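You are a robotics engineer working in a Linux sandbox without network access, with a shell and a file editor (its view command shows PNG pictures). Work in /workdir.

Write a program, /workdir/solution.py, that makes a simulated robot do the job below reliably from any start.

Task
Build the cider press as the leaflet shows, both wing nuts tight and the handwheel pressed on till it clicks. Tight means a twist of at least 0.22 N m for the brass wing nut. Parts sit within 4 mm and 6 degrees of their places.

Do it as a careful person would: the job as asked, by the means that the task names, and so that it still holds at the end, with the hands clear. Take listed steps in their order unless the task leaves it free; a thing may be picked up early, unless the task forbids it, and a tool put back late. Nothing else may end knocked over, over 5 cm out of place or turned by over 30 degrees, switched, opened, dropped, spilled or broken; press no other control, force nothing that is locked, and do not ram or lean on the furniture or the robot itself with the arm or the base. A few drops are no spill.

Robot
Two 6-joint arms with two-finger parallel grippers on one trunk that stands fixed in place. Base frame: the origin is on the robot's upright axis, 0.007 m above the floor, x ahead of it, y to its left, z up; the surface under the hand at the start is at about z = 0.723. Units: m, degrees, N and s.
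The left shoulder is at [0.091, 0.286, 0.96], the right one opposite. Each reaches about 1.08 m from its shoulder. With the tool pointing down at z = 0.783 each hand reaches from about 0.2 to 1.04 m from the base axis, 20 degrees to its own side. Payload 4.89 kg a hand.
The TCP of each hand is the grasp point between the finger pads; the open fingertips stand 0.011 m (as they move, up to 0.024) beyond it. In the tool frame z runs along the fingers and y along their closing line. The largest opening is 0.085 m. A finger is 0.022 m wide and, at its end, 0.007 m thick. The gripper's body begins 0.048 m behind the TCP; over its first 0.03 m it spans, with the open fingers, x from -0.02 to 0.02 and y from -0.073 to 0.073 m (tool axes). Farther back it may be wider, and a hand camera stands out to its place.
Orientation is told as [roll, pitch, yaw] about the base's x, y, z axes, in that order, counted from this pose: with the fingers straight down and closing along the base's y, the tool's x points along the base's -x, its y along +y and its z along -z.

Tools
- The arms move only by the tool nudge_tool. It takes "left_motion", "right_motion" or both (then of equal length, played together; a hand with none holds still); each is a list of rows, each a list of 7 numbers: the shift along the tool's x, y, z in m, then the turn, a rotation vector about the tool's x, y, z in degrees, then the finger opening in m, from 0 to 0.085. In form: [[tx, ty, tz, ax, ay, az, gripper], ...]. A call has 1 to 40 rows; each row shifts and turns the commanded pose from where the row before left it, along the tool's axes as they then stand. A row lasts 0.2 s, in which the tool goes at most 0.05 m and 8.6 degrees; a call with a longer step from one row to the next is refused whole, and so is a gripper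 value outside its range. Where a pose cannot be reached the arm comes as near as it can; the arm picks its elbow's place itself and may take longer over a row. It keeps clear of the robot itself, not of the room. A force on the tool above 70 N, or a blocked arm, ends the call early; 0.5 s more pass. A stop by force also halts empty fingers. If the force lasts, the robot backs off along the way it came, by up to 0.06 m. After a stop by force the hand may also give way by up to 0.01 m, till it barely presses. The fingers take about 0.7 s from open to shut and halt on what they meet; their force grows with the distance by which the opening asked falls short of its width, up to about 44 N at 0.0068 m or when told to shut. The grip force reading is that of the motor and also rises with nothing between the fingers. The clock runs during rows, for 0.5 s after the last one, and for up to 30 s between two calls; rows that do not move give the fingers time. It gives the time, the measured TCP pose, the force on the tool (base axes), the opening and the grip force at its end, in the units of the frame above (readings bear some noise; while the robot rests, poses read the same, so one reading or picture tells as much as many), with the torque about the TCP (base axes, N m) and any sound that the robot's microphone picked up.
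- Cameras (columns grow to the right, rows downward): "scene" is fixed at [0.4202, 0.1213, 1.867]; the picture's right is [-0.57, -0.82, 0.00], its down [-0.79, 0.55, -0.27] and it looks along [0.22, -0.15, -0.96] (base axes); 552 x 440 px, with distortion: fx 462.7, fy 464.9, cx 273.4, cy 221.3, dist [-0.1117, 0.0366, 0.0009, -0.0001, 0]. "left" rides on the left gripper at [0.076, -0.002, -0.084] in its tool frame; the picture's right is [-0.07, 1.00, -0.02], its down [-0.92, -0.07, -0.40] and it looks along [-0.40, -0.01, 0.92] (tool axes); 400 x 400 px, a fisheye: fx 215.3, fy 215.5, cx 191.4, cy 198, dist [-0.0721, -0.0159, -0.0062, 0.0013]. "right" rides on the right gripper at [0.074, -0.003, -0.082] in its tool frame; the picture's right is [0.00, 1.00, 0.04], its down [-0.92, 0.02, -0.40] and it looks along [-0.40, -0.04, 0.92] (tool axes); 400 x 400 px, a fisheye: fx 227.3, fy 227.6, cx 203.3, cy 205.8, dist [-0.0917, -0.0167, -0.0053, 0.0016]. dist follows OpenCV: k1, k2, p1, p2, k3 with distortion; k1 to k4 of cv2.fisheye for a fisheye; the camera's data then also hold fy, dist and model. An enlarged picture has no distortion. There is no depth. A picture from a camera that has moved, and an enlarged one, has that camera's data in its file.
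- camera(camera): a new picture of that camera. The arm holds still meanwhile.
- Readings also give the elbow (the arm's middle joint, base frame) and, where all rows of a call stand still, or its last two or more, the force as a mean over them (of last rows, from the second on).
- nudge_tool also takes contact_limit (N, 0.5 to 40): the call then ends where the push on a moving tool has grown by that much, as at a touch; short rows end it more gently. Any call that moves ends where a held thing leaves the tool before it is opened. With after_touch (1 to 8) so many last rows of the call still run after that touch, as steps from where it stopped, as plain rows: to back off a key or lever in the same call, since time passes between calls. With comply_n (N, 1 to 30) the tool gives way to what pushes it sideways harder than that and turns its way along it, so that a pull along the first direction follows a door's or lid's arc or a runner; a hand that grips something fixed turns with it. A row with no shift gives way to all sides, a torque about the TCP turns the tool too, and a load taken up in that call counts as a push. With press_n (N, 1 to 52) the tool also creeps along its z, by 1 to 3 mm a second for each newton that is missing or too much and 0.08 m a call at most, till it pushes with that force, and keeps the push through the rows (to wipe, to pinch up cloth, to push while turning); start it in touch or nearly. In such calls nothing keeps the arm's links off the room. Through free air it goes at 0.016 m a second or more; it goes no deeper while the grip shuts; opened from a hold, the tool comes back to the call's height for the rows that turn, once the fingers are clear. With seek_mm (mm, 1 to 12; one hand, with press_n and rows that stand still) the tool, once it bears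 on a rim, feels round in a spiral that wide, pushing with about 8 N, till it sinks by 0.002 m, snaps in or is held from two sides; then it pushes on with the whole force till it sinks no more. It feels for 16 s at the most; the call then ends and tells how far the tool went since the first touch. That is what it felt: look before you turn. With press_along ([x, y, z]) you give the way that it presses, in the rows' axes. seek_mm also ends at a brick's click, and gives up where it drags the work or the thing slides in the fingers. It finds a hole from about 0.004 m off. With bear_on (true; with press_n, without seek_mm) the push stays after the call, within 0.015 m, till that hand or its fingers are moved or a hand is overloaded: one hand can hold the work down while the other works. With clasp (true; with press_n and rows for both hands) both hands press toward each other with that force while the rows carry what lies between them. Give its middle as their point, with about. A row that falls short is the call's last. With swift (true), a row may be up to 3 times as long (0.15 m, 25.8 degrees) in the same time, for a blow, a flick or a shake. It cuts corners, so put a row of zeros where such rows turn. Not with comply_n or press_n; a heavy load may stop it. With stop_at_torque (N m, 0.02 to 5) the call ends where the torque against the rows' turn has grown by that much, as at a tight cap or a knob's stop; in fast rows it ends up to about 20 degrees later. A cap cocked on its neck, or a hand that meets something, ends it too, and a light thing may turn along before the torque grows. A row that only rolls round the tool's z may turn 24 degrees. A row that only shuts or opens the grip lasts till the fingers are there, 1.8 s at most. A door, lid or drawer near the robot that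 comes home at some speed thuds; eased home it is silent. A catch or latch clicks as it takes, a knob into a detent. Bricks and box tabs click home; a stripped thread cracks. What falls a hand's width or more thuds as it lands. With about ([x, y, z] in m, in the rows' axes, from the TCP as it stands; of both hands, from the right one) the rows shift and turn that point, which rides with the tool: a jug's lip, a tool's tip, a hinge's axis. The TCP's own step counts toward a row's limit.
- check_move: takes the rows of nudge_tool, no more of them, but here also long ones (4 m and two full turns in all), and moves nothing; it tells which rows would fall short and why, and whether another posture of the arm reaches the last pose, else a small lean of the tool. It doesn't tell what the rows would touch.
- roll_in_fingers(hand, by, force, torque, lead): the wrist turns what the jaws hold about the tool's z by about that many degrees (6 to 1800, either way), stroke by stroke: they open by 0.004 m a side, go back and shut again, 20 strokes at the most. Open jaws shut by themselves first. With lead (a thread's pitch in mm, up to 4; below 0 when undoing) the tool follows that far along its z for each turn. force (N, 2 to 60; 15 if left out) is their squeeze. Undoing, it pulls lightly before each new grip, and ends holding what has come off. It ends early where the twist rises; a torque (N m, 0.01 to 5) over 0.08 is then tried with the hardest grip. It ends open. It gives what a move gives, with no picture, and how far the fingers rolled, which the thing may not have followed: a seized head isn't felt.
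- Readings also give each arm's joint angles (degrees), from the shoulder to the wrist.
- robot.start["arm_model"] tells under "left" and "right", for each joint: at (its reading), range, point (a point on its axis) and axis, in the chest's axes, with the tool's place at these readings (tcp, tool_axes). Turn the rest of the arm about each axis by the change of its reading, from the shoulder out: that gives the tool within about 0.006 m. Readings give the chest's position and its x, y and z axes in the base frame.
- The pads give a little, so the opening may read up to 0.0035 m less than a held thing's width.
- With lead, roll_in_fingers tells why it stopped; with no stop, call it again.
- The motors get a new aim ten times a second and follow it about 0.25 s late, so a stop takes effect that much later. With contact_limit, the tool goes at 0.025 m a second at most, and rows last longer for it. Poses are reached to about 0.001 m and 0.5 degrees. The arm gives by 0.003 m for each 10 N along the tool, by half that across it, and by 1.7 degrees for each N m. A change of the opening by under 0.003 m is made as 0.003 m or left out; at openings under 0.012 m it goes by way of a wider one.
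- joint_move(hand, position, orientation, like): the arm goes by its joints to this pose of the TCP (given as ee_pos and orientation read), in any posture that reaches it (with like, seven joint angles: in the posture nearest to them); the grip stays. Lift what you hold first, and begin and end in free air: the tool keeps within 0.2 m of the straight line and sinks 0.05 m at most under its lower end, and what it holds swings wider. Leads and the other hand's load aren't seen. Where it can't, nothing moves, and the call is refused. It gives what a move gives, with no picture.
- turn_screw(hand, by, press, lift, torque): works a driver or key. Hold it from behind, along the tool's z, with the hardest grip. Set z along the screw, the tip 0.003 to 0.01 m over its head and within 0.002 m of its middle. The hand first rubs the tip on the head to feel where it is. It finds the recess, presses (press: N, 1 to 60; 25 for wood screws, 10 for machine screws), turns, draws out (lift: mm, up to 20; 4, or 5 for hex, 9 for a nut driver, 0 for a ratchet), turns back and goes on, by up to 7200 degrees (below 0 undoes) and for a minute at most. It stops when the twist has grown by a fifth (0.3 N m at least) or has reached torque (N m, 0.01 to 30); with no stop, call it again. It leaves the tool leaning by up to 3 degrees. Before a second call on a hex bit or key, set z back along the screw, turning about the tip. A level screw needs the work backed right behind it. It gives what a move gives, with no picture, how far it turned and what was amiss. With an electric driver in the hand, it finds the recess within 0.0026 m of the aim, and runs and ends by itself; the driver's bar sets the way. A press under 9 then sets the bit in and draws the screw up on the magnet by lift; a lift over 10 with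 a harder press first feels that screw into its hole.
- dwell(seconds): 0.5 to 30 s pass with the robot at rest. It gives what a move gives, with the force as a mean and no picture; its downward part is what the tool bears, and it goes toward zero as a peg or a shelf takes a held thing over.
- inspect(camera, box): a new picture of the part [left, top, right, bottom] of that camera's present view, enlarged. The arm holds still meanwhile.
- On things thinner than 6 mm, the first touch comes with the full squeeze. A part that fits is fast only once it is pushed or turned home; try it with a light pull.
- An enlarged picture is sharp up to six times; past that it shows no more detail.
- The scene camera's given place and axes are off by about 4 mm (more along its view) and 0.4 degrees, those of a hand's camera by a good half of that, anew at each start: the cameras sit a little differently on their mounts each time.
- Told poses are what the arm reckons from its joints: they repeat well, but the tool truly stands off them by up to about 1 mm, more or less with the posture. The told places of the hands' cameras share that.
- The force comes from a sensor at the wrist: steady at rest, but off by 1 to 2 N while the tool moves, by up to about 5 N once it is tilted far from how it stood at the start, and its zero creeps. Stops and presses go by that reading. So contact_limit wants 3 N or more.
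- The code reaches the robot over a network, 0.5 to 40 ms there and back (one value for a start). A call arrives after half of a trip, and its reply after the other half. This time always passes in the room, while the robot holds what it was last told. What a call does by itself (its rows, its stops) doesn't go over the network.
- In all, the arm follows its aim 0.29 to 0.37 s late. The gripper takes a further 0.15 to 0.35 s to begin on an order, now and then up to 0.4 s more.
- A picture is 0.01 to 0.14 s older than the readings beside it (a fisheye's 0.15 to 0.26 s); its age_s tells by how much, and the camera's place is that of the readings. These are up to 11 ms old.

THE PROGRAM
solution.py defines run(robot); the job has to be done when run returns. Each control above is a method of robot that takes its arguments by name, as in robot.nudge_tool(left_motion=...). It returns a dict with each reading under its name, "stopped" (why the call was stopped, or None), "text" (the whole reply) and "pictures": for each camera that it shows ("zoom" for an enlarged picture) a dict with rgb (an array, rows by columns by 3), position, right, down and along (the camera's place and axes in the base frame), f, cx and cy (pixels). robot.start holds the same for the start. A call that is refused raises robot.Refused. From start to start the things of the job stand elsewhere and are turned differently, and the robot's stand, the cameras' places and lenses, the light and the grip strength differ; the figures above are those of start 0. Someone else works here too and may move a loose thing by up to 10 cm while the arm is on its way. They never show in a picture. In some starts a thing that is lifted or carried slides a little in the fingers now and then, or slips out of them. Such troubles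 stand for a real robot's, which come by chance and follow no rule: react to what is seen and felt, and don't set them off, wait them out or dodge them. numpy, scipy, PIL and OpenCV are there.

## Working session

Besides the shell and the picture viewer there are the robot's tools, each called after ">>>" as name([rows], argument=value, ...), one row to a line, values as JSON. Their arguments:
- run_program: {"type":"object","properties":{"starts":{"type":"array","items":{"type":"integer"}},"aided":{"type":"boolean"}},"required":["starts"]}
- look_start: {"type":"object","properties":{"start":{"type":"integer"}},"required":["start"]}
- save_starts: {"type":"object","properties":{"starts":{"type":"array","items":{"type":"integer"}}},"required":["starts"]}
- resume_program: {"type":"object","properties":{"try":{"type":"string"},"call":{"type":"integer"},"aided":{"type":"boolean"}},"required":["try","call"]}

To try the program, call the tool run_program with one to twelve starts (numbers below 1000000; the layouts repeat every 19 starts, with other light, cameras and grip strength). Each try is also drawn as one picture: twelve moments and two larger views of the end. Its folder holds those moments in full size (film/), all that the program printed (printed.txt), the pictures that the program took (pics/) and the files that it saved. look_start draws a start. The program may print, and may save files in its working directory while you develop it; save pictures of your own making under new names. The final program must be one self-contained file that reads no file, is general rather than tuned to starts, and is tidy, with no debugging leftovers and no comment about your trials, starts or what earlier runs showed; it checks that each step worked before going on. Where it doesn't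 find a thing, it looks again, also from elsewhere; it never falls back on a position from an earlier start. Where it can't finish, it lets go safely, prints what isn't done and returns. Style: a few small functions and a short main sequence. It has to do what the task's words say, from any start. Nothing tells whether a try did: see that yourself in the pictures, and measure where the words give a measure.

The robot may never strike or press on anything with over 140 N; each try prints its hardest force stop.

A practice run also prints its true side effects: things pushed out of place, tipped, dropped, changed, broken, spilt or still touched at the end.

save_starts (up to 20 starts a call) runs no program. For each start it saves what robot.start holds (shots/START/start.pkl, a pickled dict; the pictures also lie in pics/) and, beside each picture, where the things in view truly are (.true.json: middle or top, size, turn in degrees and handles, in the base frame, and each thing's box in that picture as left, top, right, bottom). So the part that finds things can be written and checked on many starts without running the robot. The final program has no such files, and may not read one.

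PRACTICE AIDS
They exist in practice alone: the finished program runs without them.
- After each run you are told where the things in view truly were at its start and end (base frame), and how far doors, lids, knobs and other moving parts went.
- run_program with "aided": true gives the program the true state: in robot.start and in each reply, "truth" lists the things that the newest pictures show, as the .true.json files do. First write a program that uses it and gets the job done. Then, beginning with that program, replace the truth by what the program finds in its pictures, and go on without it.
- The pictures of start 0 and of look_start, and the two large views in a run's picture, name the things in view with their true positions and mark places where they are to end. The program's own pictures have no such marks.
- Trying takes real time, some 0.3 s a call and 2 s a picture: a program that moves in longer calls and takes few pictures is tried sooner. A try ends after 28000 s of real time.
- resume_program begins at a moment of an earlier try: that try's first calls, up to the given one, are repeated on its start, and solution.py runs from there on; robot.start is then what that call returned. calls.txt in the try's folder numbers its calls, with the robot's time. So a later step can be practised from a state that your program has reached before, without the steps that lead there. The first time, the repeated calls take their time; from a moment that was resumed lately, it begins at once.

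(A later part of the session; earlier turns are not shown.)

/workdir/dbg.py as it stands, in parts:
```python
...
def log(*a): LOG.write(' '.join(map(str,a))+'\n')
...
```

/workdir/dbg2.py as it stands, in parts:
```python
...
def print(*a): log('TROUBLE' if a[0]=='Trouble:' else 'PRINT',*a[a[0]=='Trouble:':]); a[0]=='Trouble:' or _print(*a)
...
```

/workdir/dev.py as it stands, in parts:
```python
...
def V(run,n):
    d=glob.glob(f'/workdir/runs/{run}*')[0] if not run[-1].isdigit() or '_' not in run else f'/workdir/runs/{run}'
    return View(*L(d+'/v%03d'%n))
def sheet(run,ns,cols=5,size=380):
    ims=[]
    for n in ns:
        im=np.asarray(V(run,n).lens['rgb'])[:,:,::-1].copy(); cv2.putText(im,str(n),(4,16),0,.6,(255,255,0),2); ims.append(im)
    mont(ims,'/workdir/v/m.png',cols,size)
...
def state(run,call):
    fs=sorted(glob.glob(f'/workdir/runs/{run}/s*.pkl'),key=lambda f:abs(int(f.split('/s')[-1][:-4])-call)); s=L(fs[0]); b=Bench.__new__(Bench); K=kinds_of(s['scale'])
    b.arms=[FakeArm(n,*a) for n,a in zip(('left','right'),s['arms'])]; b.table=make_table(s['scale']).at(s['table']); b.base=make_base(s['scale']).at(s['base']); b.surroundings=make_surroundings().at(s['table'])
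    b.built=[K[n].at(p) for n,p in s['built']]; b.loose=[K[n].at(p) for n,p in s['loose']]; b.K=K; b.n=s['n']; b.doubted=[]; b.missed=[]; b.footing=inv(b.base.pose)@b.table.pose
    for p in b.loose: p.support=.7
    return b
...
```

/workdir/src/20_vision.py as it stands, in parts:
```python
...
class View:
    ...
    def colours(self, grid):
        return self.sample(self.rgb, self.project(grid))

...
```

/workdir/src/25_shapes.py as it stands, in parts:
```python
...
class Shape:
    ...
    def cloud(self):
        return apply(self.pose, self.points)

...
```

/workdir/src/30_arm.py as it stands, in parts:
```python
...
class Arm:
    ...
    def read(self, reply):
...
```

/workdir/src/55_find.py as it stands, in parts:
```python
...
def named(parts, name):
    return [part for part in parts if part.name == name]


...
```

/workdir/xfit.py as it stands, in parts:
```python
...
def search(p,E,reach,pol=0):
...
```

>>> run_program(starts=[159,160,161,162,163,164,165,166,167,168,169,170])

```text
start 159: the program ran to its end; ended at 1799 s after 712 calls; force stops 0; side effects: none; picture: runs/039_start159/film.png
truly, at the start (base frame, m): drain plate middle [0.975, 0.255, 0.764], turned -168.0 degrees; black foot hoop middle [1.002, 0.408, 0.767], turned -110.0 degrees; steel top hoop middle [0.941, -0.298, 0.759], turned -64.0 degrees; screw beam middle [1.014, 0.03, 0.794], turned -77.0 degrees; oak stave middle [0.811, 0.268, 0.8], turned 86.0 degrees; oak stave middle [0.815, 0.316, 0.8], turned 81.0 degrees; oak stave middle [0.804, 0.364, 0.8], turned 85.0 degrees; oak stave middle [0.858, 0.226, 0.8], turned 70.0 degrees; oak stave middle [0.871, 0.311, 0.8], turned -94.0 degrees; oak stave middle [0.87, 0.395, 0.8], turned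 82.0 degrees; oak stave middle [0.756, -0.102, 0.8], turned 83.0 degrees; oak stave middle [0.766, -0.178, 0.8], turned 84.0 degrees; oak stave middle [0.741, -0.232, 0.8], turned 73.0 degrees; oak stave middle [0.825, -0.149, 0.8], turned 85.0 degrees; oak stave middle [0.822, -0.183, 0.8], turned 84.0 degrees; oak stave middle [0.79, -0.237, 0.8], turned 97.0 degrees
truly, at the end (base frame, m): drain plate middle [0.824, 0.067, 0.781], turned -129.0 degrees; black foot hoop middle [0.824, 0.066, 0.785], turned -98.0 degrees; steel top hoop middle [0.824, 0.066, 0.862], turned -68.0 degrees; screw beam middle [0.823, 0.066, 0.919], turned -96.0 degrees; oak stave middle [0.875, 0.047, 0.818], turned 69.0 degrees; oak stave middle [0.815, 0.12, 0.818], turned 9.0 degrees; oak stave middle [0.79, 0.109, 0.818], turned 39.0 degrees; oak stave middle [0.843, 0.117, 0.818], turned -21.0 degrees; oak stave middle [0.866, 0.101, 0.818], turned -51.0 degrees; oak stave middle [0.878, 0.075, 0.818], turned 99.0 degrees; oak stave middle [0.804, 0.016, 0.818], turned 159.0 degrees; oak stave middle [0.77, 0.058, 0.818], turned -81.0 degrees; oak stave middle [0.781, 0.032, 0.818], turned -51.0 degrees; oak stave middle [0.858, 0.024, 0.818], turned 39.0 degrees; oak stave middle [0.832, 0.013, 0.818], turned 9.0 degrees; oak stave middle [0.773, 0.086, 0.818], turned -111.0 degrees
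The press is built.

start 160: the program ran to its end; ended at 6702 s after 2501 calls; force stops 0; side effects: press wheel on the floor; picture: runs/039_start160/film.png
truly, at the start (base frame, m): drain plate middle [0.911, 0.287, 0.761], turned -95.0 degrees; black foot hoop middle [1.01, 0.451, 0.761], turned -95.0 degrees; steel top hoop middle [0.886, -0.13, 0.756], turned -66.0 degrees; screw beam middle [0.964, 0.062, 0.792], turned 86.0 degrees; oak stave middle [0.739, 0.282, 0.798], turned 91.0 degrees; oak stave middle [0.738, 0.339, 0.798], turned 91.0 degrees; oak stave middle [0.738, 0.397, 0.798], turned -89.0 degrees; oak stave middle [0.796, 0.283, 0.798], turned 91.0 degrees; oak stave middle [0.775, 0.338, 0.798], turned -110.0 degrees; oak stave middle [0.794, 0.424, 0.798], turned 79.0 degrees; oak stave middle [0.744, -0.086, 0.798], turned 88.0 degrees; oak stave middle [0.745, -0.167, 0.798], turned 91.0 degrees; oak stave middle [0.746, -0.224, 0.798], turned 91.0 degrees; oak stave middle [0.801, -0.109, 0.798], turned 91.0 degrees; oak stave middle [0.785, -0.166, 0.798], turned 84.0 degrees; oak stave middle [0.785, -0.208, 0.798], turned 85.0 degrees
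truly, at the end (base frame, m): drain plate middle [0.78, 0.097, 0.779], turned -92.0 degrees; black foot hoop middle [0.781, 0.097, 0.782], turned -101.0 degrees; steel top hoop middle [0.781, 0.098, 0.861], turned -67.0 degrees; screw beam middle [0.78, 0.097, 0.919], turned 107.0 degrees; oak stave middle [0.75, 0.143, 0.816], turned -148.0 degrees; oak stave middle [0.733, 0.068, 0.816], turned -58.0 degrees; oak stave middle [0.755, 0.048, 0.816], turned 152.0 degrees; oak stave middle [0.805, 0.146, 0.816], turned -28.0 degrees; oak stave middle [0.778, 0.152, 0.816], turned -177.0 degrees; oak stave middle [0.827, 0.127, 0.816], turned 122.0 degrees; oak stave middle [0.829, 0.071, 0.816], turned 62.0 degrees; oak stave middle [0.725, 0.095, 0.816], turned 93.0 degrees; oak stave middle [0.782, 0.042, 0.816], turned 2.0 degrees; oak stave middle [0.835, 0.099, 0.816], turned 93.0 degrees; oak stave middle [0.731, 0.122, 0.816], turned 62.0 degrees; oak stave middle [0.809, 0.05, 0.816], turned 32.0 degrees
Not done: handwheel

start 161: the program ran to its end; ended at 1831 s after 738 calls; force stops 0; side effects: none; picture: runs/039_start161/film.png
truly, at the start (base frame, m): drain plate middle [0.863, 0.278, 0.753], turned 119.0 degrees; black foot hoop middle [0.935, 0.454, 0.757], turned -21.0 degrees; steel top hoop middle [0.872, -0.335, 0.749], turned -41.0 degrees; screw beam middle [0.927, 0.058, 0.786], turned -109.0 degrees; oak stave middle [0.728, 0.286, 0.792], turned 84.0 degrees; oak stave middle [0.733, 0.33, 0.792], turned 84.0 degrees; oak stave middle [0.756, 0.393, 0.792], turned 85.0 degrees; oak stave middle [0.758, 0.274, 0.792], turned 72.0 degrees; oak stave middle [0.793, 0.338, 0.792], turned 84.0 degrees;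 oak stave middle [0.815, 0.393, 0.792], turned 85.0 degrees; oak stave middle [0.688, -0.115, 0.792], turned -92.0 degrees; oak stave middle [0.682, -0.174, 0.792], turned 84.0 degrees; oak stave middle [0.676, -0.232, 0.792], turned -93.0 degrees; oak stave middle [0.731, -0.109, 0.792], turned 82.0 degrees; oak stave middle [0.741, -0.18, 0.792], turned 81.0 degrees; oak stave middle [0.707, -0.242, 0.792], turned -81.0 degrees
truly, at the end (base frame, m): drain plate middle [0.776, 0.078, 0.772], turned 99.0 degrees; black foot hoop middle [0.777, 0.078, 0.776], turned 7.0 degrees; steel top hoop middle [0.776, 0.077, 0.857], turned -18.0 degrees; screw beam middle [0.776, 0.078, 0.916], turned -95.0 degrees; oak stave middle [0.786, 0.022, 0.81], turned 10.0 degrees; oak stave middle [0.767, 0.135, 0.81], turned 10.0 degrees; oak stave middle [0.796, 0.132, 0.81], turned -20.0 degrees; oak stave middle [0.74, 0.122, 0.81], turned 39.0 degrees; oak stave middle [0.833, 0.088, 0.81], turned 99.0 degrees; oak stave middle [0.821, 0.115, 0.81], turned 130.0 degrees; oak stave middle [0.724, 0.099, 0.81], turned -110.0 degrees; oak stave middle [0.756, 0.025, 0.81], turned 159.0 degrees; oak stave middle [0.733, 0.042, 0.81], turned 129.0 degrees; oak stave middle [0.83, 0.059, 0.81], turned -111.0 degrees; oak stave middle [0.813, 0.034, 0.81], turned -140.0 degrees; oak stave middle [0.721, 0.069, 0.81], turned 99.0 degrees
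The press is built.

start 162: the program ran to its end; ended at 2332 s after 987 calls; force stops 0; side effects: none; picture: runs/039_start162/film.png
truly, at the start (base frame, m): drain plate middle [0.897, 0.167, 0.764], turned 54.0 degrees; black foot hoop middle [0.905, 0.365, 0.764], turned 79.0 degrees; steel top hoop middle [0.724, -0.497, 0.756], turned -134.0 degrees; screw beam middle [0.915, -0.052, 0.795], turned 64.0 degrees; oak stave middle [0.724, 0.138, 0.801], turned 84.0 degrees; oak stave middle [0.715, 0.219, 0.801], turned 81.0 degrees; oak stave middle [0.735, 0.251, 0.801], turned 81.0 degrees; oak stave middle [0.757, 0.134, 0.801], turned 75.0 degrees; oak stave middle [0.786, 0.189, 0.801], turned 84.0 degrees; oak stave middle [0.772, 0.249, 0.801], turned 95.0 degrees; oak stave middle [0.685, -0.247, 0.801], turned 87.0 degrees; oak stave middle [0.679, -0.303, 0.801], turned 84.0 degrees; oak stave middle [0.656, -0.355, 0.801], turned 87.0 degrees; oak stave middle [0.741, -0.253, 0.801], turned 84.0 degrees; oak stave middle [0.753, -0.304, 0.801], turned 81.0 degrees; oak stave middle [0.729, -0.385, 0.801], turned -91.0 degrees
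truly, at the end (base frame, m): drain plate middle [0.771, -0.061, 0.782], turned 36.0 degrees; black foot hoop middle [0.77, -0.061, 0.785], turned 31.0 degrees; steel top hoop middle [0.769, -0.061, 0.863], turned -68.0 degrees; screw beam middle [0.77, -0.061, 0.92], turned 84.0 degrees; oak stave middle [0.728, -0.096, 0.818], turned -51.0 degrees; oak stave middle [0.761, -0.007, 0.818], turned 9.0 degrees; oak stave middle [0.751, -0.112, 0.818], turned -21.0 degrees; oak stave middle [0.79, -0.01, 0.818], turned -21.0 degrees; oak stave middle [0.824, -0.052, 0.818], turned -81.0 degrees; oak stave middle [0.813, -0.026, 0.818], turned 129.0 degrees; oak stave middle [0.716, -0.07, 0.818], turned -81.0 degrees; oak stave middle [0.736, -0.019, 0.818], turned 39.0 degrees; oak stave middle [0.72, -0.041, 0.818], turned -111.0 degrees; oak stave middle [0.805, -0.103, 0.818], turned -141.0 degrees; oak stave middle [0.821, -0.081, 0.818], turned -111.0 degrees; oak stave middle [0.779, -0.115, 0.818], turned 9.0 degrees
The press is built.

start 163: the program ran to its end; ended at 2248 s after 880 calls; force stops 0; side effects: none; picture: runs/039_start163/film.png
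truly, at the start (base frame, m): drain plate middle [0.819, 0.331, 0.75], turned 57.0 degrees; black foot hoop middle [0.905, 0.505, 0.753], turned 97.0 degrees; steel top hoop middle [0.905, -0.197, 0.746], turned -166.0 degrees; screw beam middle [0.86, 0.132, 0.782], turned -105.0 degrees; oak stave middle [0.64, 0.344, 0.788], turned 96.0 degrees; oak stave middle [0.637, 0.389, 0.788], turned 94.0 degrees; oak stave middle [0.633, 0.447, 0.788], turned 94.0 degrees; oak stave middle [0.699, 0.316, 0.788], turned 94.0 degrees; oak stave middle [0.712, 0.388, 0.788], turned 90.0 degrees; oak stave middle [0.691, 0.45, 0.788], turned 94.0 degrees; oak stave middle [0.665, -0.033, 0.788], turned 110.0 degrees; oak stave middle [0.652, -0.098, 0.788], turned 101.0 degrees; oak stave middle [0.664, -0.203, 0.788], turned 77.0 degrees; oak stave middle [0.724, -0.056, 0.788], turned 94.0 degrees; oak stave middle [0.728, -0.102, 0.788], turned -86.0 degrees; oak stave middle [0.732, -0.17, 0.788], turned 94.0 degrees
truly, at the end (base frame, m): drain plate middle [0.721, 0.141, 0.768], turned 49.0 degrees; black foot hoop middle [0.721, 0.141, 0.772], turned 73.0 degrees; steel top hoop middle [0.721, 0.141, 0.851], turned -128.0 degrees; screw beam middle [0.721, 0.142, 0.909], turned 94.0 degrees; oak stave middle [0.685, 0.099, 0.806], turned -41.0 degrees; oak stave middle [0.679, 0.178, 0.806], turned 49.0 degrees; oak stave middle [0.666, 0.152, 0.806], turned 79.0 degrees; oak stave middle [0.732, 0.195, 0.806], turned 169.0 degrees; oak stave middle [0.774, 0.159, 0.806], turned 109.0 degrees; oak stave middle [0.71, 0.086, 0.806], turned -11.0 degrees; oak stave middle [0.703, 0.193, 0.806], turned -161.0 degrees; oak stave middle [0.763, 0.104, 0.806],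 turned 49.0 degrees; oak stave middle [0.738, 0.088, 0.806], turned 19.0 degrees; oak stave middle [0.758, 0.183, 0.806], turned -41.0 degrees; oak stave middle [0.668, 0.122, 0.806], turned 109.0 degrees; oak stave middle [0.775, 0.13, 0.806], turned 79.0 degrees
The press is built.

start 164: the program ran to its end; ended at 2386 s after 911 calls; force stops 0; side effects: none; picture: runs/039_start164/film.png
truly, at the start (base frame, m): drain plate middle [0.853, 0.143, 0.753], turned -72.0 degrees; black foot hoop middle [0.863, 0.389, 0.756], turned 38.0 degrees; steel top hoop middle [0.863, -0.379, 0.748], turned 17.0 degrees; screw beam middle [0.921, -0.046, 0.785], turned -90.0 degrees; oak stave middle [0.694, 0.178, 0.791], turned 86.0 degrees; oak stave middle [0.698, 0.245, 0.791], turned 87.0 degrees; oak stave middle [0.701, 0.289, 0.791], turned 86.0 degrees; oak stave middle [0.734, 0.158, 0.791], turned -92.0 degrees; oak stave middle [0.756, 0.226, 0.791], turned 86.0 degrees; oak stave middle [0.76, 0.285, 0.791], turned 86.0 degrees; oak stave middle [0.646, -0.228, 0.791], turned 99.0 degrees; oak stave middle [0.664, -0.273, 0.791], turned -93.0 degrees; oak stave middle [0.639, -0.361, 0.791], turned 93.0 degrees; oak stave middle [0.726, -0.236, 0.791], turned 88.0 degrees; oak stave middle [0.739, -0.293, 0.791], turned 87.0 degrees; oak stave middle [0.698, -0.343, 0.791], turned 102.0 degrees
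truly, at the end (base frame, m): drain plate middle [0.749, -0.035, 0.772], turned -77.0 degrees; black foot hoop middle [0.748, -0.036, 0.775], turned -16.0 degrees; steel top hoop middle [0.749, -0.035, 0.856], turned 44.0 degrees; screw beam middle [0.748, -0.035, 0.916], turned -94.0 degrees; oak stave middle [0.792, 0.003, 0.81], turned 131.0 degrees; oak stave middle [0.767, 0.019, 0.81], turned -19.0 degrees; oak stave middle [0.706, -0.073, 0.81], turned -49.0 degrees; oak stave middle [0.695, -0.016, 0.81], turned -109.0 degrees; oak stave middle [0.786, -0.078, 0.81], turned 41.0 degrees; oak stave middle [0.805, -0.024, 0.81], turned 101.0 degrees; oak stave middle [0.693, -0.046, 0.81], turned 101.0 degrees; oak stave middle [0.738, 0.021, 0.81], turned -169.0 degrees; oak stave middle [0.712, 0.008, 0.81], turned -139.0 degrees; oak stave middle [0.76, -0.092, 0.81], turned 11.0 degrees; oak stave middle [0.803, -0.054, 0.81], turned -109.0 degrees; oak stave middle [0.73, -0.089, 0.81], turned 161.0 degrees
The press is built.

start 165: the program ran to its end; ended at 2072 s after 804 calls; force stops 0; side effects: none; picture: runs/039_start165/film.png
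truly, at the start (base frame, m): drain plate middle [0.807, 0.354, 0.752], turned 26.0 degrees; black foot hoop middle [0.783, 0.565, 0.753], turned -46.0 degrees; steel top hoop middle [0.846, -0.224, 0.747], turned 158.0 degrees; screw beam middle [0.879, 0.129, 0.784], turned 104.0 degrees; oak stave middle [0.634, 0.31, 0.79], turned 77.0 degrees; oak stave middle [0.654, 0.358, 0.79], turned 91.0 degrees; oak stave middle [0.626, 0.44, 0.79], turned 81.0 degrees; oak stave middle [0.714, 0.313, 0.79], turned -87.0 degrees; oak stave middle [0.711, 0.362, 0.79], turned 89.0 degrees; oak stave middle [0.708, 0.428, 0.79], turned 93.0 degrees; oak stave middle [0.69, -0.075, 0.79], turned 93.0 degrees; oak stave middle [0.677, -0.142, 0.79], turned 96.0 degrees; oak stave middle [0.659, -0.211, 0.79], turned 91.0 degrees; oak stave middle [0.711, -0.091, 0.79], turned -105.0 degrees; oak stave middle [0.734, -0.14, 0.79], turned 93.0 degrees; oak stave middle [0.736, -0.181, 0.79], turned -86.0 degrees
truly, at the end (base frame, m): drain plate middle [0.732, 0.116, 0.77], turned 2.0 degrees; black foot hoop middle [0.732, 0.116, 0.774], turned -103.0 degrees; steel top hoop middle [0.733, 0.116, 0.853], turned 145.0 degrees; screw beam middle [0.732, 0.117, 0.912], turned 93.0 degrees; oak stave middle [0.678, 0.128, 0.808], turned 78.0 degrees; oak stave middle [0.691, 0.153, 0.808], turned 48.0 degrees; oak stave middle [0.721, 0.061, 0.808], turned -12.0 degrees; oak stave middle [0.785, 0.133, 0.808], turned 108.0 degrees; oak stave middle [0.744, 0.17, 0.808], turned -12.0 degrees; oak stave middle [0.715, 0.169, 0.808], turned 18.0 degrees; oak stave middle [0.695, 0.074, 0.808], turned -41.0 degrees; oak stave middle [0.774, 0.078, 0.808], turned 48.0 degrees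; oak stave middle [0.749, 0.063, 0.808], turned -162.0 degrees; oak stave middle [0.679, 0.098, 0.808], turned 108.0 degrees; oak stave middle [0.77, 0.157, 0.808], turned -42.0 degrees; oak stave middle [0.787, 0.104, 0.808], turned -102.0 degrees
The press is built.

start 166: the program ran to its end; ended at 2186 s after 879 calls; force stops 0; side effects: none; picture: runs/039_start166/film.png
truly, at the start (base frame, m): drain plate middle [0.923, 0.387, 0.749], turned -127.0 degrees; black foot hoop middle [0.861, 0.616, 0.749], turned 163.0 degrees; steel top hoop middle [1.041, -0.209, 0.742], turned -171.0 degrees; screw beam middle [0.991, 0.195, 0.78], turned 122.0 degrees; oak stave middle [0.772, 0.346, 0.786], turned -85.0 degrees; oak stave middle [0.769, 0.402, 0.786], turned 114.0 degrees; oak stave middle [0.72, 0.469, 0.786], turned 87.0 degrees; oak stave middle [0.811, 0.36, 0.786], turned 95.0 degrees; oak stave middle [0.806, 0.417, 0.786], turned 95.0 degrees; oak stave middle [0.782, 0.482, 0.786], turned -80.0 degrees; oak stave middle [0.792, -0.037, 0.786], turned 95.0 degrees; oak stave middle [0.776, -0.09, 0.786], turned 98.0 degrees; oak stave middle [0.804, -0.174, 0.786], turned 90.0 degrees; oak stave middle [0.849, -0.031, 0.786], turned 95.0 degrees; oak stave middle [0.854, -0.088, 0.786], turned 95.0 degrees; oak stave middle [0.834, -0.152, 0.786], turned -69.0 degrees
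truly, at the end (base frame, m): drain plate middle [0.839, 0.166, 0.767], turned -139.0 degrees; black foot hoop middle [0.839, 0.165, 0.77], turned 97.0 degrees; steel top hoop middle [0.839, 0.166, 0.849], turned -153.0 degrees; screw beam middle [0.839, 0.166, 0.908], turned 96.0 degrees; oak stave middle [0.82, 0.218, 0.804], turned 20.0 degrees; oak stave middle [0.797, 0.201, 0.804], turned -129.0 degrees; oak stave middle [0.788, 0.146, 0.804], turned -69.0 degrees; oak stave middle [0.875, 0.209, 0.804], turned -39.0 degrees; oak stave middle [0.849, 0.221, 0.804], turned -9.0 degrees; oak stave middle [0.86, 0.113, 0.804], turned -159.0 degrees; oak stave middle [0.894, 0.156, 0.804], turned 81.0 degrees; oak stave middle [0.882, 0.13, 0.804], turned 51.0 degrees; oak stave middle [0.805, 0.123, 0.804], turned -39.0 degrees; oak stave middle [0.892, 0.185, 0.804], turned 110.0 degrees; oak stave middle [0.785, 0.175, 0.804], turned 81.0 degrees; oak stave middle [0.831, 0.11, 0.804], turned -9.0 degrees
The press is built.

start 167: the program ran to its end; ended at 1857 s after 724 calls; force stops 0; side effects: none; picture: runs/039_start167/film.png
truly, at the start (base frame, m): drain plate middle [0.841, 0.339, 0.76], turned 21.0 degrees; black foot hoop middle [0.815, 0.546, 0.764], turned 150.0 degrees; steel top hoop middle [0.887, -0.259, 0.755], turned -138.0 degrees; screw beam middle [0.903, 0.129, 0.792], turned -85.0 degrees; oak stave middle [0.664, 0.328, 0.798], turned 92.0 degrees; oak stave middle [0.662, 0.386, 0.798], turned -88.0 degrees; oak stave middle [0.66, 0.463, 0.798], turned 91.0 degrees; oak stave middle [0.74, 0.328, 0.798], turned 87.0 degrees; oak stave middle [0.697, 0.392, 0.798], turned 106.0 degrees; oak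 stave middle [0.703, 0.468, 0.798], turned 77.0 degrees; oak stave middle [0.658, -0.072, 0.798], turned 95.0 degrees; oak stave middle [0.652, -0.135, 0.798], turned 104.0 degrees; oak stave middle [0.68, -0.203, 0.798], turned 97.0 degrees; oak stave middle [0.734, -0.07, 0.798], turned 92.0 degrees; oak stave middle [0.736, -0.129, 0.798], turned 92.0 degrees; oak stave middle [0.737, -0.187, 0.798], turned 92.0 degrees
truly, at the end (base frame, m): drain plate middle [0.738, 0.13, 0.779], turned -23.0 degrees; black foot hoop middle [0.737, 0.129, 0.782], turned 92.0 degrees; steel top hoop middle [0.737, 0.129, 0.863], turned -153.0 degrees; screw beam middle [0.738, 0.13, 0.922], turned -88.0 degrees; oak stave middle [0.683, 0.143, 0.817], turned 77.0 degrees; oak stave middle [0.684, 0.113, 0.817], turned 107.0 degrees; oak stave middle [0.7, 0.089, 0.817], turned -43.0 degrees; oak stave middle [0.777, 0.171, 0.817], turned -44.0 degrees; oak stave middle [0.697, 0.169, 0.817], turned -134.0 degrees; oak stave middle [0.721, 0.184, 0.817], turned 16.0 degrees; oak stave middle [0.755, 0.076, 0.817], turned -163.0 degrees; oak stave middle [0.725, 0.075, 0.817], turned 166.0 degrees; oak stave middle [0.779, 0.091, 0.817], turned 46.0 degrees; oak stave middle [0.751, 0.185, 0.817], turned -13.0 degrees; oak stave middle [0.792, 0.146, 0.817], turned -73.0 degrees; oak stave middle [0.793, 0.117, 0.817], turned 77.0 degrees
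The press is built.

start 168: the program ran to its end; ended at 1912 s after 734 calls; force stops 0; side effects: none; picture: runs/039_start168/film.png
truly, at the start (base frame, m): drain plate middle [0.885, 0.411, 0.76], turned -72.0 degrees; black foot hoop middle [0.918, 0.611, 0.763], turned -40.0 degrees; steel top hoop middle [0.988, -0.159, 0.755], turned -70.0 degrees; screw beam middle [0.978, 0.231, 0.791], turned -93.0 degrees; oak stave middle [0.727, 0.386, 0.796], turned -74.0 degrees; oak stave middle [0.718, 0.464, 0.796], turned 87.0 degrees; oak stave middle [0.731, 0.521, 0.796], turned 95.0 degrees; oak stave middle [0.778, 0.431, 0.796], turned 94.0 degrees; oak stave middle [0.808, 0.466, 0.796], turned -83.0 degrees; oak stave middle [0.767, 0.537, 0.796], turned 100.0 degrees; oak stave middle [0.751, 0.038, 0.796], turned 108.0 degrees; oak stave middle [0.759, -0.042, 0.796], turned -71.0 degrees; oak stave middle [0.78, -0.078, 0.796], turned 95.0 degrees; oak stave middle [0.808, 0.019, 0.796], turned 97.0 degrees; oak stave middle [0.807, -0.016, 0.796], turned 108.0 degrees; oak stave middle [0.811, -0.086, 0.796], turned 101.0 degrees
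truly, at the end (base frame, m): drain plate middle [0.82, 0.227, 0.778], turned -86.0 degrees; black foot hoop middle [0.82, 0.227, 0.781], turned -93.0 degrees; steel top hoop middle [0.82, 0.226, 0.857], turned -4.0 degrees; screw beam middle [0.82, 0.227, 0.914], turned -85.0 degrees; oak stave middle [0.838, 0.176, 0.814], turned 20.0 degrees; oak stave middle [0.811, 0.174, 0.814], turned -10.0 degrees; oak stave middle [0.767, 0.236, 0.814], turned 80.0 degrees; oak stave middle [0.873, 0.218, 0.814], turned 80.0 degrees; oak stave middle [0.855, 0.268, 0.814], turned -40.0 degrees; oak stave middle [0.802, 0.277, 0.814], turned 20.0 degrees; oak stave middle [0.861, 0.192, 0.814], turned 50.0 degrees; oak stave middle [0.779, 0.261, 0.814], turned 49.0 degrees; oak stave middle [0.77, 0.208, 0.814], turned 110.0 degrees; oak stave middle [0.87, 0.245, 0.814], turned -70.0 degrees; oak stave middle [0.829, 0.28, 0.814], turned 170.0 degrees; oak stave middle [0.786, 0.186, 0.814], turned 140.0 degrees
The press is built.

start 169: the program ran to its end; ended at 1772 s after 714 calls; force stops 0; side effects: none; picture: runs/039_start169/film.png
truly, at the start (base frame, m): drain plate middle [0.867, 0.377, 0.75], turned -170.0 degrees; black foot hoop middle [0.849, 0.568, 0.75], turned -23.0 degrees; steel top hoop middle [0.848, -0.287, 0.745], turned 24.0 degrees; screw beam middle [0.899, 0.142, 0.781], turned -71.0 degrees; oak stave middle [0.667, 0.324, 0.786], turned 95.0 degrees; oak stave middle [0.694, 0.392, 0.786], turned 89.0 degrees; oak stave middle [0.679, 0.44, 0.786], turned -91.0 degrees; oak stave middle [0.77, 0.304, 0.786], turned 81.0 degrees; oak stave middle [0.732, 0.395, 0.786], turned 107.0 degrees; oak stave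 middle [0.752, 0.432, 0.786], turned 89.0 degrees; oak stave middle [0.669, -0.058, 0.786], turned 96.0 degrees; oak stave middle [0.685, -0.109, 0.786], turned 91.0 degrees; oak stave middle [0.684, -0.179, 0.786], turned 89.0 degrees; oak stave middle [0.716, -0.055, 0.786], turned 104.0 degrees; oak stave middle [0.742, -0.123, 0.786], turned 89.0 degrees; oak stave middle [0.741, -0.18, 0.786], turned 90.0 degrees
truly, at the end (base frame, m): drain plate middle [0.756, 0.126, 0.768], turned 173.0 degrees; black foot hoop middle [0.756, 0.127, 0.771], turned -82.0 degrees; steel top hoop middle [0.757, 0.126, 0.849], turned 38.0 degrees; screw beam middle [0.757, 0.126, 0.906], turned -91.0 degrees; oak stave middle [0.703, 0.113, 0.804], turned 104.0 degrees; oak stave middle [0.718, 0.165, 0.804], turned 44.0 degrees; oak stave middle [0.717, 0.088, 0.804], turned 134.0 degrees; oak stave middle [0.795, 0.164, 0.804], turned -46.0 degrees; oak stave middle [0.771, 0.179, 0.804], turned 164.0 degrees; oak stave middle [0.809, 0.14, 0.804], turned 104.0 degrees; oak stave middle [0.704, 0.141, 0.804], turned 74.0 degrees; oak stave middle [0.769, 0.073, 0.804], turned -166.0 degrees; oak stave middle [0.741, 0.073, 0.804], turned 164.0 degrees; oak stave middle [0.743, 0.179, 0.804], turned -166.0 degrees; oak stave middle [0.808, 0.111, 0.804], turned 74.0 degrees; oak stave middle [0.793, 0.087, 0.804], turned 44.0 degrees
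The press is built.

start 170: the program ran to its end; ended at 1874 s after 752 calls; force stops 0; side effects: none; picture: runs/039_start170/film.png
truly, at the start (base frame, m): drain plate middle [0.904, 0.253, 0.756], turned 126.0 degrees; black foot hoop middle [0.993, 0.402, 0.756], turned -131.0 degrees; steel top hoop middle [0.913, -0.418, 0.751], turned -13.0 degrees; screw beam middle [0.986, -0.016, 0.788], turned -59.0 degrees; oak stave middle [0.74, 0.172, 0.794], turned 83.0 degrees; oak stave middle [0.77, 0.23, 0.794], turned -94.0 degrees; oak stave middle [0.789, 0.274, 0.794], turned 90.0 degrees; oak stave middle [0.807, 0.155, 0.794], turned 93.0 degrees; oak stave middle [0.844, 0.223, 0.794], turned 87.0 degrees; oak stave middle [0.83, 0.285, 0.794], turned 87.0 degrees; oak stave middle [0.733, -0.213, 0.794], turned 81.0 degrees; oak stave middle [0.748, -0.278, 0.794], turned 87.0 degrees; oak stave middle [0.745, -0.343, 0.794], turned -93.0 degrees; oak stave middle [0.808, -0.223, 0.794], turned 87.0 degrees; oak stave middle [0.805, -0.28, 0.794], turned 87.0 degrees; oak stave middle [0.803, -0.324, 0.794], turned 87.0 degrees
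truly, at the end (base frame, m): drain plate middle [0.807, -0.027, 0.774], turned 108.0 degrees; black foot hoop middle [0.808, -0.028, 0.778], turned -162.0 degrees; steel top hoop middle [0.808, -0.028, 0.857], turned 32.0 degrees; screw beam middle [0.807, -0.027, 0.915], turned -93.0 degrees; oak stave middle [0.796, 0.027, 0.812], turned -168.0 degrees; oak stave middle [0.767, -0.065, 0.812], turned -47.0 degrees; oak stave middle [0.825, 0.025, 0.812], turned 162.0 degrees; oak stave middle [0.791, -0.08, 0.812], turned 162.0 degrees; oak stave middle [0.862, -0.015, 0.812], turned -78.0 degrees; oak stave middle [0.849, 0.01, 0.812], turned 133.0 degrees; oak stave middle [0.77, 0.014, 0.812], turned 42.0 degrees; oak stave middle [0.753, -0.039, 0.812], turned -78.0 degrees; oak stave middle [0.755, -0.01, 0.812], turned 72.0 degrees; oak stave middle [0.861, -0.044, 0.812], turned -108.0 degrees; oak stave middle [0.845, -0.069, 0.812], turned -138.0 degrees; oak stave middle [0.819, -0.081, 0.812], turned 12.0 degrees
The press is built.
```

```bash
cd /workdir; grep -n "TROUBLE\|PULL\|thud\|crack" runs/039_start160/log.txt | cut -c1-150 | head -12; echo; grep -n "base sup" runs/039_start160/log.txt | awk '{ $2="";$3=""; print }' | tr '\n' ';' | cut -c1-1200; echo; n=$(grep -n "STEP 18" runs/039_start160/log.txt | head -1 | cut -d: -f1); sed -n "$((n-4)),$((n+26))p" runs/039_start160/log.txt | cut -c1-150
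```

```text
169:TROUBLE the left hand was stopped in row 10 (left hand): the held thing left the tool; the commanded pose is now the measured one
182:  PULL True [-0.5  0.5 -5.8]
217:  PULL True [-0.7  0.2 -5.2]
241:TROUBLE the right hand was stopped in row 11 (right hand): the held thing left the tool; the commanded pose is now the measured one
242:  mv let_go r #713 [ 872.2 -343.1 1008.9] dz 0.1 F [-0.3  0.3  0.4] Tz 0.06 w 12.1  thud, thud
250:TROUBLE the left hand was stopped in row 4 (left hand): the force on the tool changed by as much as was asked; the commanded pose now lies on the 
258:TROUBLE the left hand was stopped in row 3 (left hand): the force on the tool changed by as much as was asked; the commanded pose now lies on the 
266:TROUBLE the left hand was stopped in row 4 (left hand): the force on the tool changed by as much as was asked; the commanded pose now lies on the 
274:TROUBLE the left hand was stopped in row 4 (left hand): the force on the tool changed by as much as was asked; the commanded pose now lies on the 
291:TROUBLE the fingers didn't get the handwheel
299:TROUBLE the left hand was stopped in row 5 (left hand): the force on the tool changed by as much as was asked; the commanded pose now lies on the 
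307:TROUBLE the left hand was stopped in row 4 (left hand): the force on the tool changed by as much as was asked; the commanded pose now lies on the 

1:   0.82 [-0.4 -0.1 0.1];11:   0.72 [ 0.5 0. -0.1];21:   0.77 [-0.1 -0.1 0. ];31:   0.73 [ 0.2 0. -0.1];41:   0.70 [-0.1 0. 0. ];51:   0.67 [-0.2 0.1 -0. ];61:   0.64 [ 0.1 -0.1 0. ];71:   0.63 [-0. -0.2 -0. ];81:   0.60 [-0. 0.2 -0. ];91:   0.60 [-0.1 0.1 0.1];101:   0.58 [0. 0. 0.1];111:   0.59 [ 0.1 -0.3 -0. ];121:   0.57 [0.1 0.1 0. ];131:   0.60 [ 0.1 0. -0.1];141:   0.62 [-0.1 -0. 0.1];151:   0.64 [-0.1 -0. 0.1];161:   0.57 [ 0.2 -0.2 -0.1];170:   0.50 [-0.3 0.5 0.3];183:   0.63 [ 0.2 -0.4 -0.1];218:   0.64 [-0. 0.2 0.1];243:   0.50 [-0.2 0.2 -0.1];251:   0.47 [ 0.1 -0.1 -0.7];259:   0.51 [-0.2 -0. 0.8];267:   0.49 [-0.2 0.1 -0. ];275:   0.51 [ 0.4 -0.1 0.1];277:   0.70 [ 0.3 -0.2 -0.2];292:   0.52 [-1.8 7.3 6.9];300:   0.53 [ 0.1 -0.1 0.2];308:   0.54 [-0.2 -0.1 -0. ];316:   0.57 [ 0.1 0.1 -0.1];324:   0.51 [-0.1 0. 0. ];332:   0.55 [-0. -0. -0.];340:   0.54 [ 0.1 -0.1 0.2];348:   0.57 [-0.2 0. -0.2];356:   0.53 [ 0.2 -0.1 0.1];364:   0.57 [-0.1 0.1 -0.2];372:   0.52 [ 0.1 0.2 -0. ];380:   0.57 [-0.1 -0.2 0. ];388:   0.50 [0. 0.1 0.1];390:   0.65 [ 0.3 -0.1 -0.2];397:   0.53 [-0.4 0.3 0.2];399:   0.64 [ 0.3 -0.2 -0.2];422:   0.58 [-25.3 6.4 9.5];424:   0.66 [ 0.1 0.1 -0.2];

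  mv tighten r #684 [810.1 -22.5 958.9] dz -0.7 F [-0.9  0.1 -2.5] Tz 0.05 w 3.6  
  mv tighten r #689 [810.1 -23.1 958.1] dz -0.3 F [-0.4 -0.1 -2.6] Tz 0.05 w 3.6  
  mv tighten r #694 [809.8 -22.7 957.4] dz -0.4 F [ 0.2 -0.4 -0.2] Tz -0.13 w 4.0  the torque grew by the amount asked; the commande 
  mv twist_home r #700 [809.8 -22.8 957.4] dz 0.0 F [ 0.9 -0.2  0.3] Tz 0.41 w 4.0  
STEP 18 handwheel call 702 real 2722
  exam 189 sup 0.67 [0.8 0.  0.2] tilt 4
 plan right c13 w55/67 tilt 8/10 spin 86/-6 from [  15. -447.  -12.   -1.    4.  -89.] FINAL
  fit take 191 sup 0.68 [-0.4 -0.5 -0. ]
  mv take r #710 [ 828.9 -360.   765. ] dz 0.3 F [ 0.  -0.1 -0.1] Tz 0.03 w 55.6  
  mv travel r #712 [ 872.1 -343.1 1008.8] dz -0.3 F [ 0.1 -0.2  0.5] Tz 0.04 w 0.0  the held thing left the tool; the commanded pose  
TROUBLE the right hand was stopped in row 11 (right hand): the held thing left the tool; the commanded pose is now the measured one
  mv let_go r #713 [ 872.2 -343.1 1008.9] dz 0.1 F [-0.3  0.3  0.4] Tz 0.06 w 12.1  thud, thud
  base sup 0.50 [-0.2  0.2 -0.1]
SWEEP 192+30 1 of 1 ha69[1, -11, 84, 83]
STEP 18 handwheel call 777 real 2982
  exam 222 sup 0.72 [-4.1  5.9 -0.4] tilt 87
 plan none 1
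 tease [15.  0.  0.]
  mv travel l #784 [791.7  77.  977.7] dz 80.2 F [-1.5 -4.3  3.2] Tz 0.08 w 0.0 touch 
TROUBLE the left hand was stopped in row 4 (left hand): the force on the tool changed by as much as was asked; the commanded pose now lies on the row'
  base sup 0.47 [ 0.1 -0.1 -0.7]
SWEEP 224+20 1 of 1 ha60[-4, -5, 83, 91]
STEP 18 handwheel call 827 real 3262
  exam 244 sup 0.76 [-4.4  5.2 -1.4] tilt 91
 plan none 1
 tease [15.  0.  0.]
  mv travel l #835 [792.5  80.7 985.1] dz 86.9 F [ 0.2 -2.7  2.3] Tz 0.07 w 0.0 touch 
TROUBLE the left hand was stopped in row 3 (left hand): the force on the tool changed by as much as was asked; the commanded pose now lies on the row'
  base sup 0.51 [-0.2 -0.   0.8]
SWEEP 246+30 1 of 1 ha78[-3, -13, 92, 83]
STEP 18 handwheel call 899 real 3699
```

View /workdir/runs/039_start160/film.png

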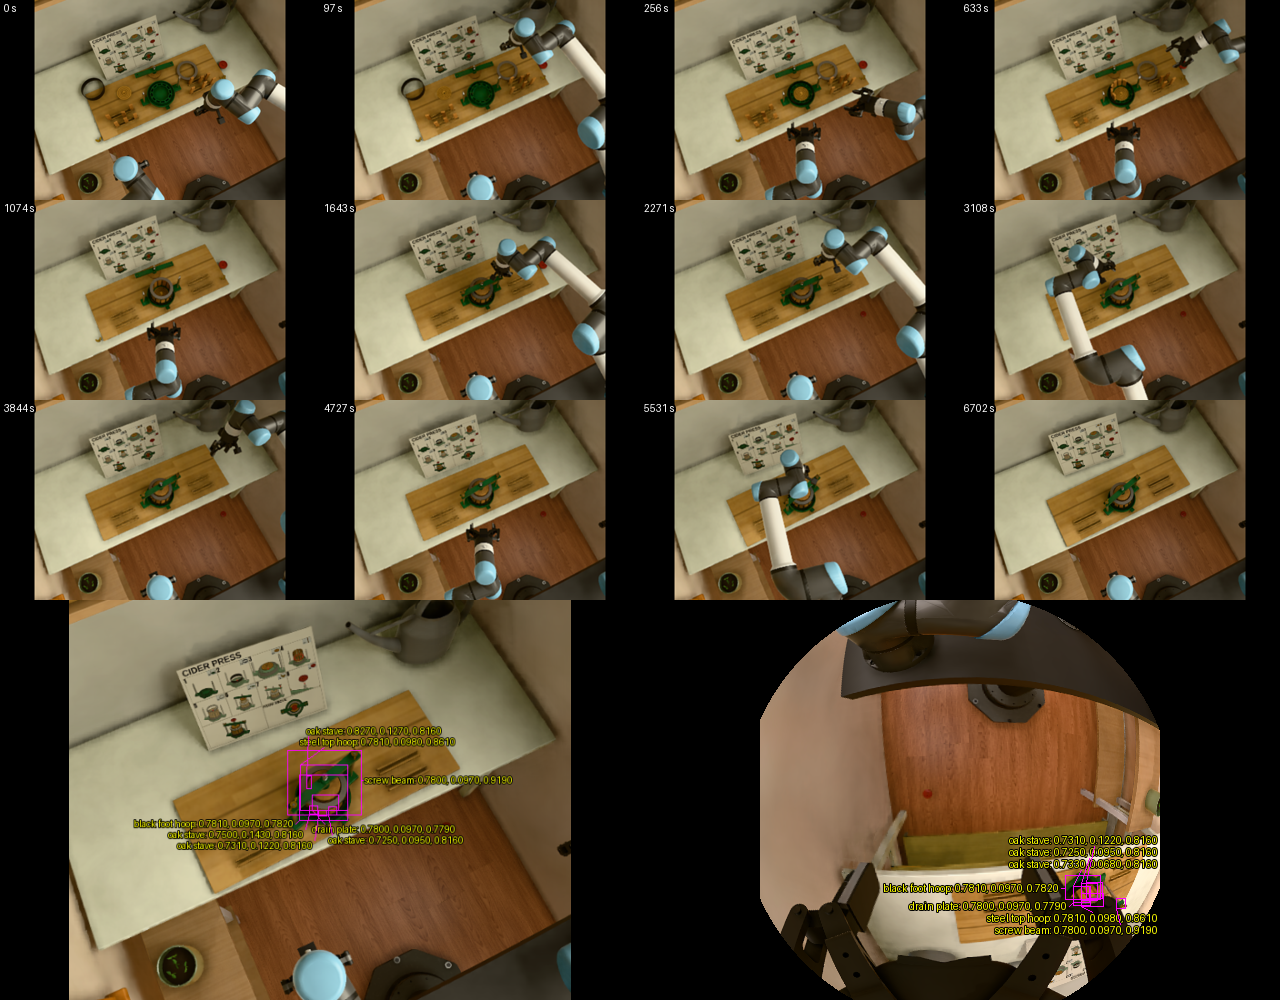

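```bash
cd /workdir; tail -1 runs/039_start160/log.txt; grep -n -A8 "^def green\|^def tawny\|def colours" src/20_vision.py; cat > t53.py <<'E'
from dev import *
import re
def stats(p,views):
    inside=(3*p.cloud[None]+p.middle)/4; out=[]
    for v in views:
        c=v.colours(inside).reshape(-1,3).astype(float); r,g,b=c.T
        out.append('%.2f/%.2f'%(np.median(g/(r+1e-6)),np.median((g-b)/(np.maximum(r-b,1e-3)))))
    return ' '.join(out)
n=0
for f in sorted(glob.glob('runs/03[59]_*/log.txt')):
    run=f.split('/')[1]; T=open(f).read(); m=re.search(r'STEP 18 handwheel call (\d+).*\n  exam (\d+)',T)
    if not m: continue
    b=state(run,int(m[1])); p=named(b.loose,'handwheel')[0]; print(run[-3:],stats(p,[V(run,int(m[2])+i) for i in (0,1)]),end=' | ')
print()
for run,call,ex in (('039_start160',777,222),('039_start160',827,244),('037_start155',1274,434),('037_start155',1324,456)):
    b=state(run,call); p=named(b.loose,'handwheel')[0]; print('ghost?',run,stats(p,[V(run,ex+i) for i in (0,1)]))
sheet('037_start155',[434,435],2,330)
E
OMP_NUM_THREADS=1 python3 t53.py
```

```text
END real 12234
41:    def colours(self, grid):
42-        return self.sample(self.rgb, self.project(grid))
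43-
44-    def without(self, things):
45-        """The view with these things blanked out."""
46-        view = copy(self)
47-        view.clear, cloud = self.clear.copy(), np.vstack([thing.cloud for thing in things])
48-        radius = int(3.5 * self.lens["f"] / norm(cloud - self.eye, axis=1).min())
49-        for pixel in self.project(cloud).clip(-999, 999).astype(int).tolist():
--
186:def green(rgb):
187-    return (rgb[..., 1] - np.maximum(rgb[..., 0], rgb[..., 2]) > 0.12 * (rgb[..., 1] + 10)).astype(np.float32)
188-
189-
190:def tawny(rgb):
191-    return rgb[..., 0] - rgb[..., 2] > 0.3 * (rgb[..., 0] + 10)
192-
193-
133 0.23/0.08 0.24/0.04 | 134 0.25/0.20 0.27/0.21 | 135 0.21/0.14 0.23/0.12 | 136 0.28/0.14 0.27/0.15 | 137 0.23/0.23 0.24/0.23 | 138 0.35/0.27 0.33/0.29 | 139 0.22/0.20 0.24/0.16 | 140 0.24/0.20 0.25/0.20 | 141 0.24/0.18 0.25/0.17 | 142 0.29/0.18 0.29/0.18 | 143 0.31/0.24 0.31/0.19 | 144 0.29/0.26 0.28/0.25 | 159 0.23/0.13 0.22/0.14 | 160 0.24/0.20 0.25/0.20 | 161 0.31/0.13 0.30/0.14 | 162 0.19/0.07 0.19/0.04 | 163 0.28/0.26 0.27/0.24 | 164 0.28/0.08 0.26/0.07 | 165 0.25/0.09 0.22/0.09 | 166 0.29/0.12 0.27/0.14 | 167 0.24/0.19 0.23/0.17 | 168 0.29/0.09 0.26/0.08 | 169 0.22/0.07 0.21/0.07 | 170 0.31/0.17 0.30/0.15 | 
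ghost? 039_start160 0.67/0.55 1.67/58871.64
ghost? 039_start160 0.67/0.54 1.61/38.14
ghost? 037_start155 1.80/41539.53 0.67/0.65
ghost? 037_start155 4.05/43640.42 0.68/0.65
```

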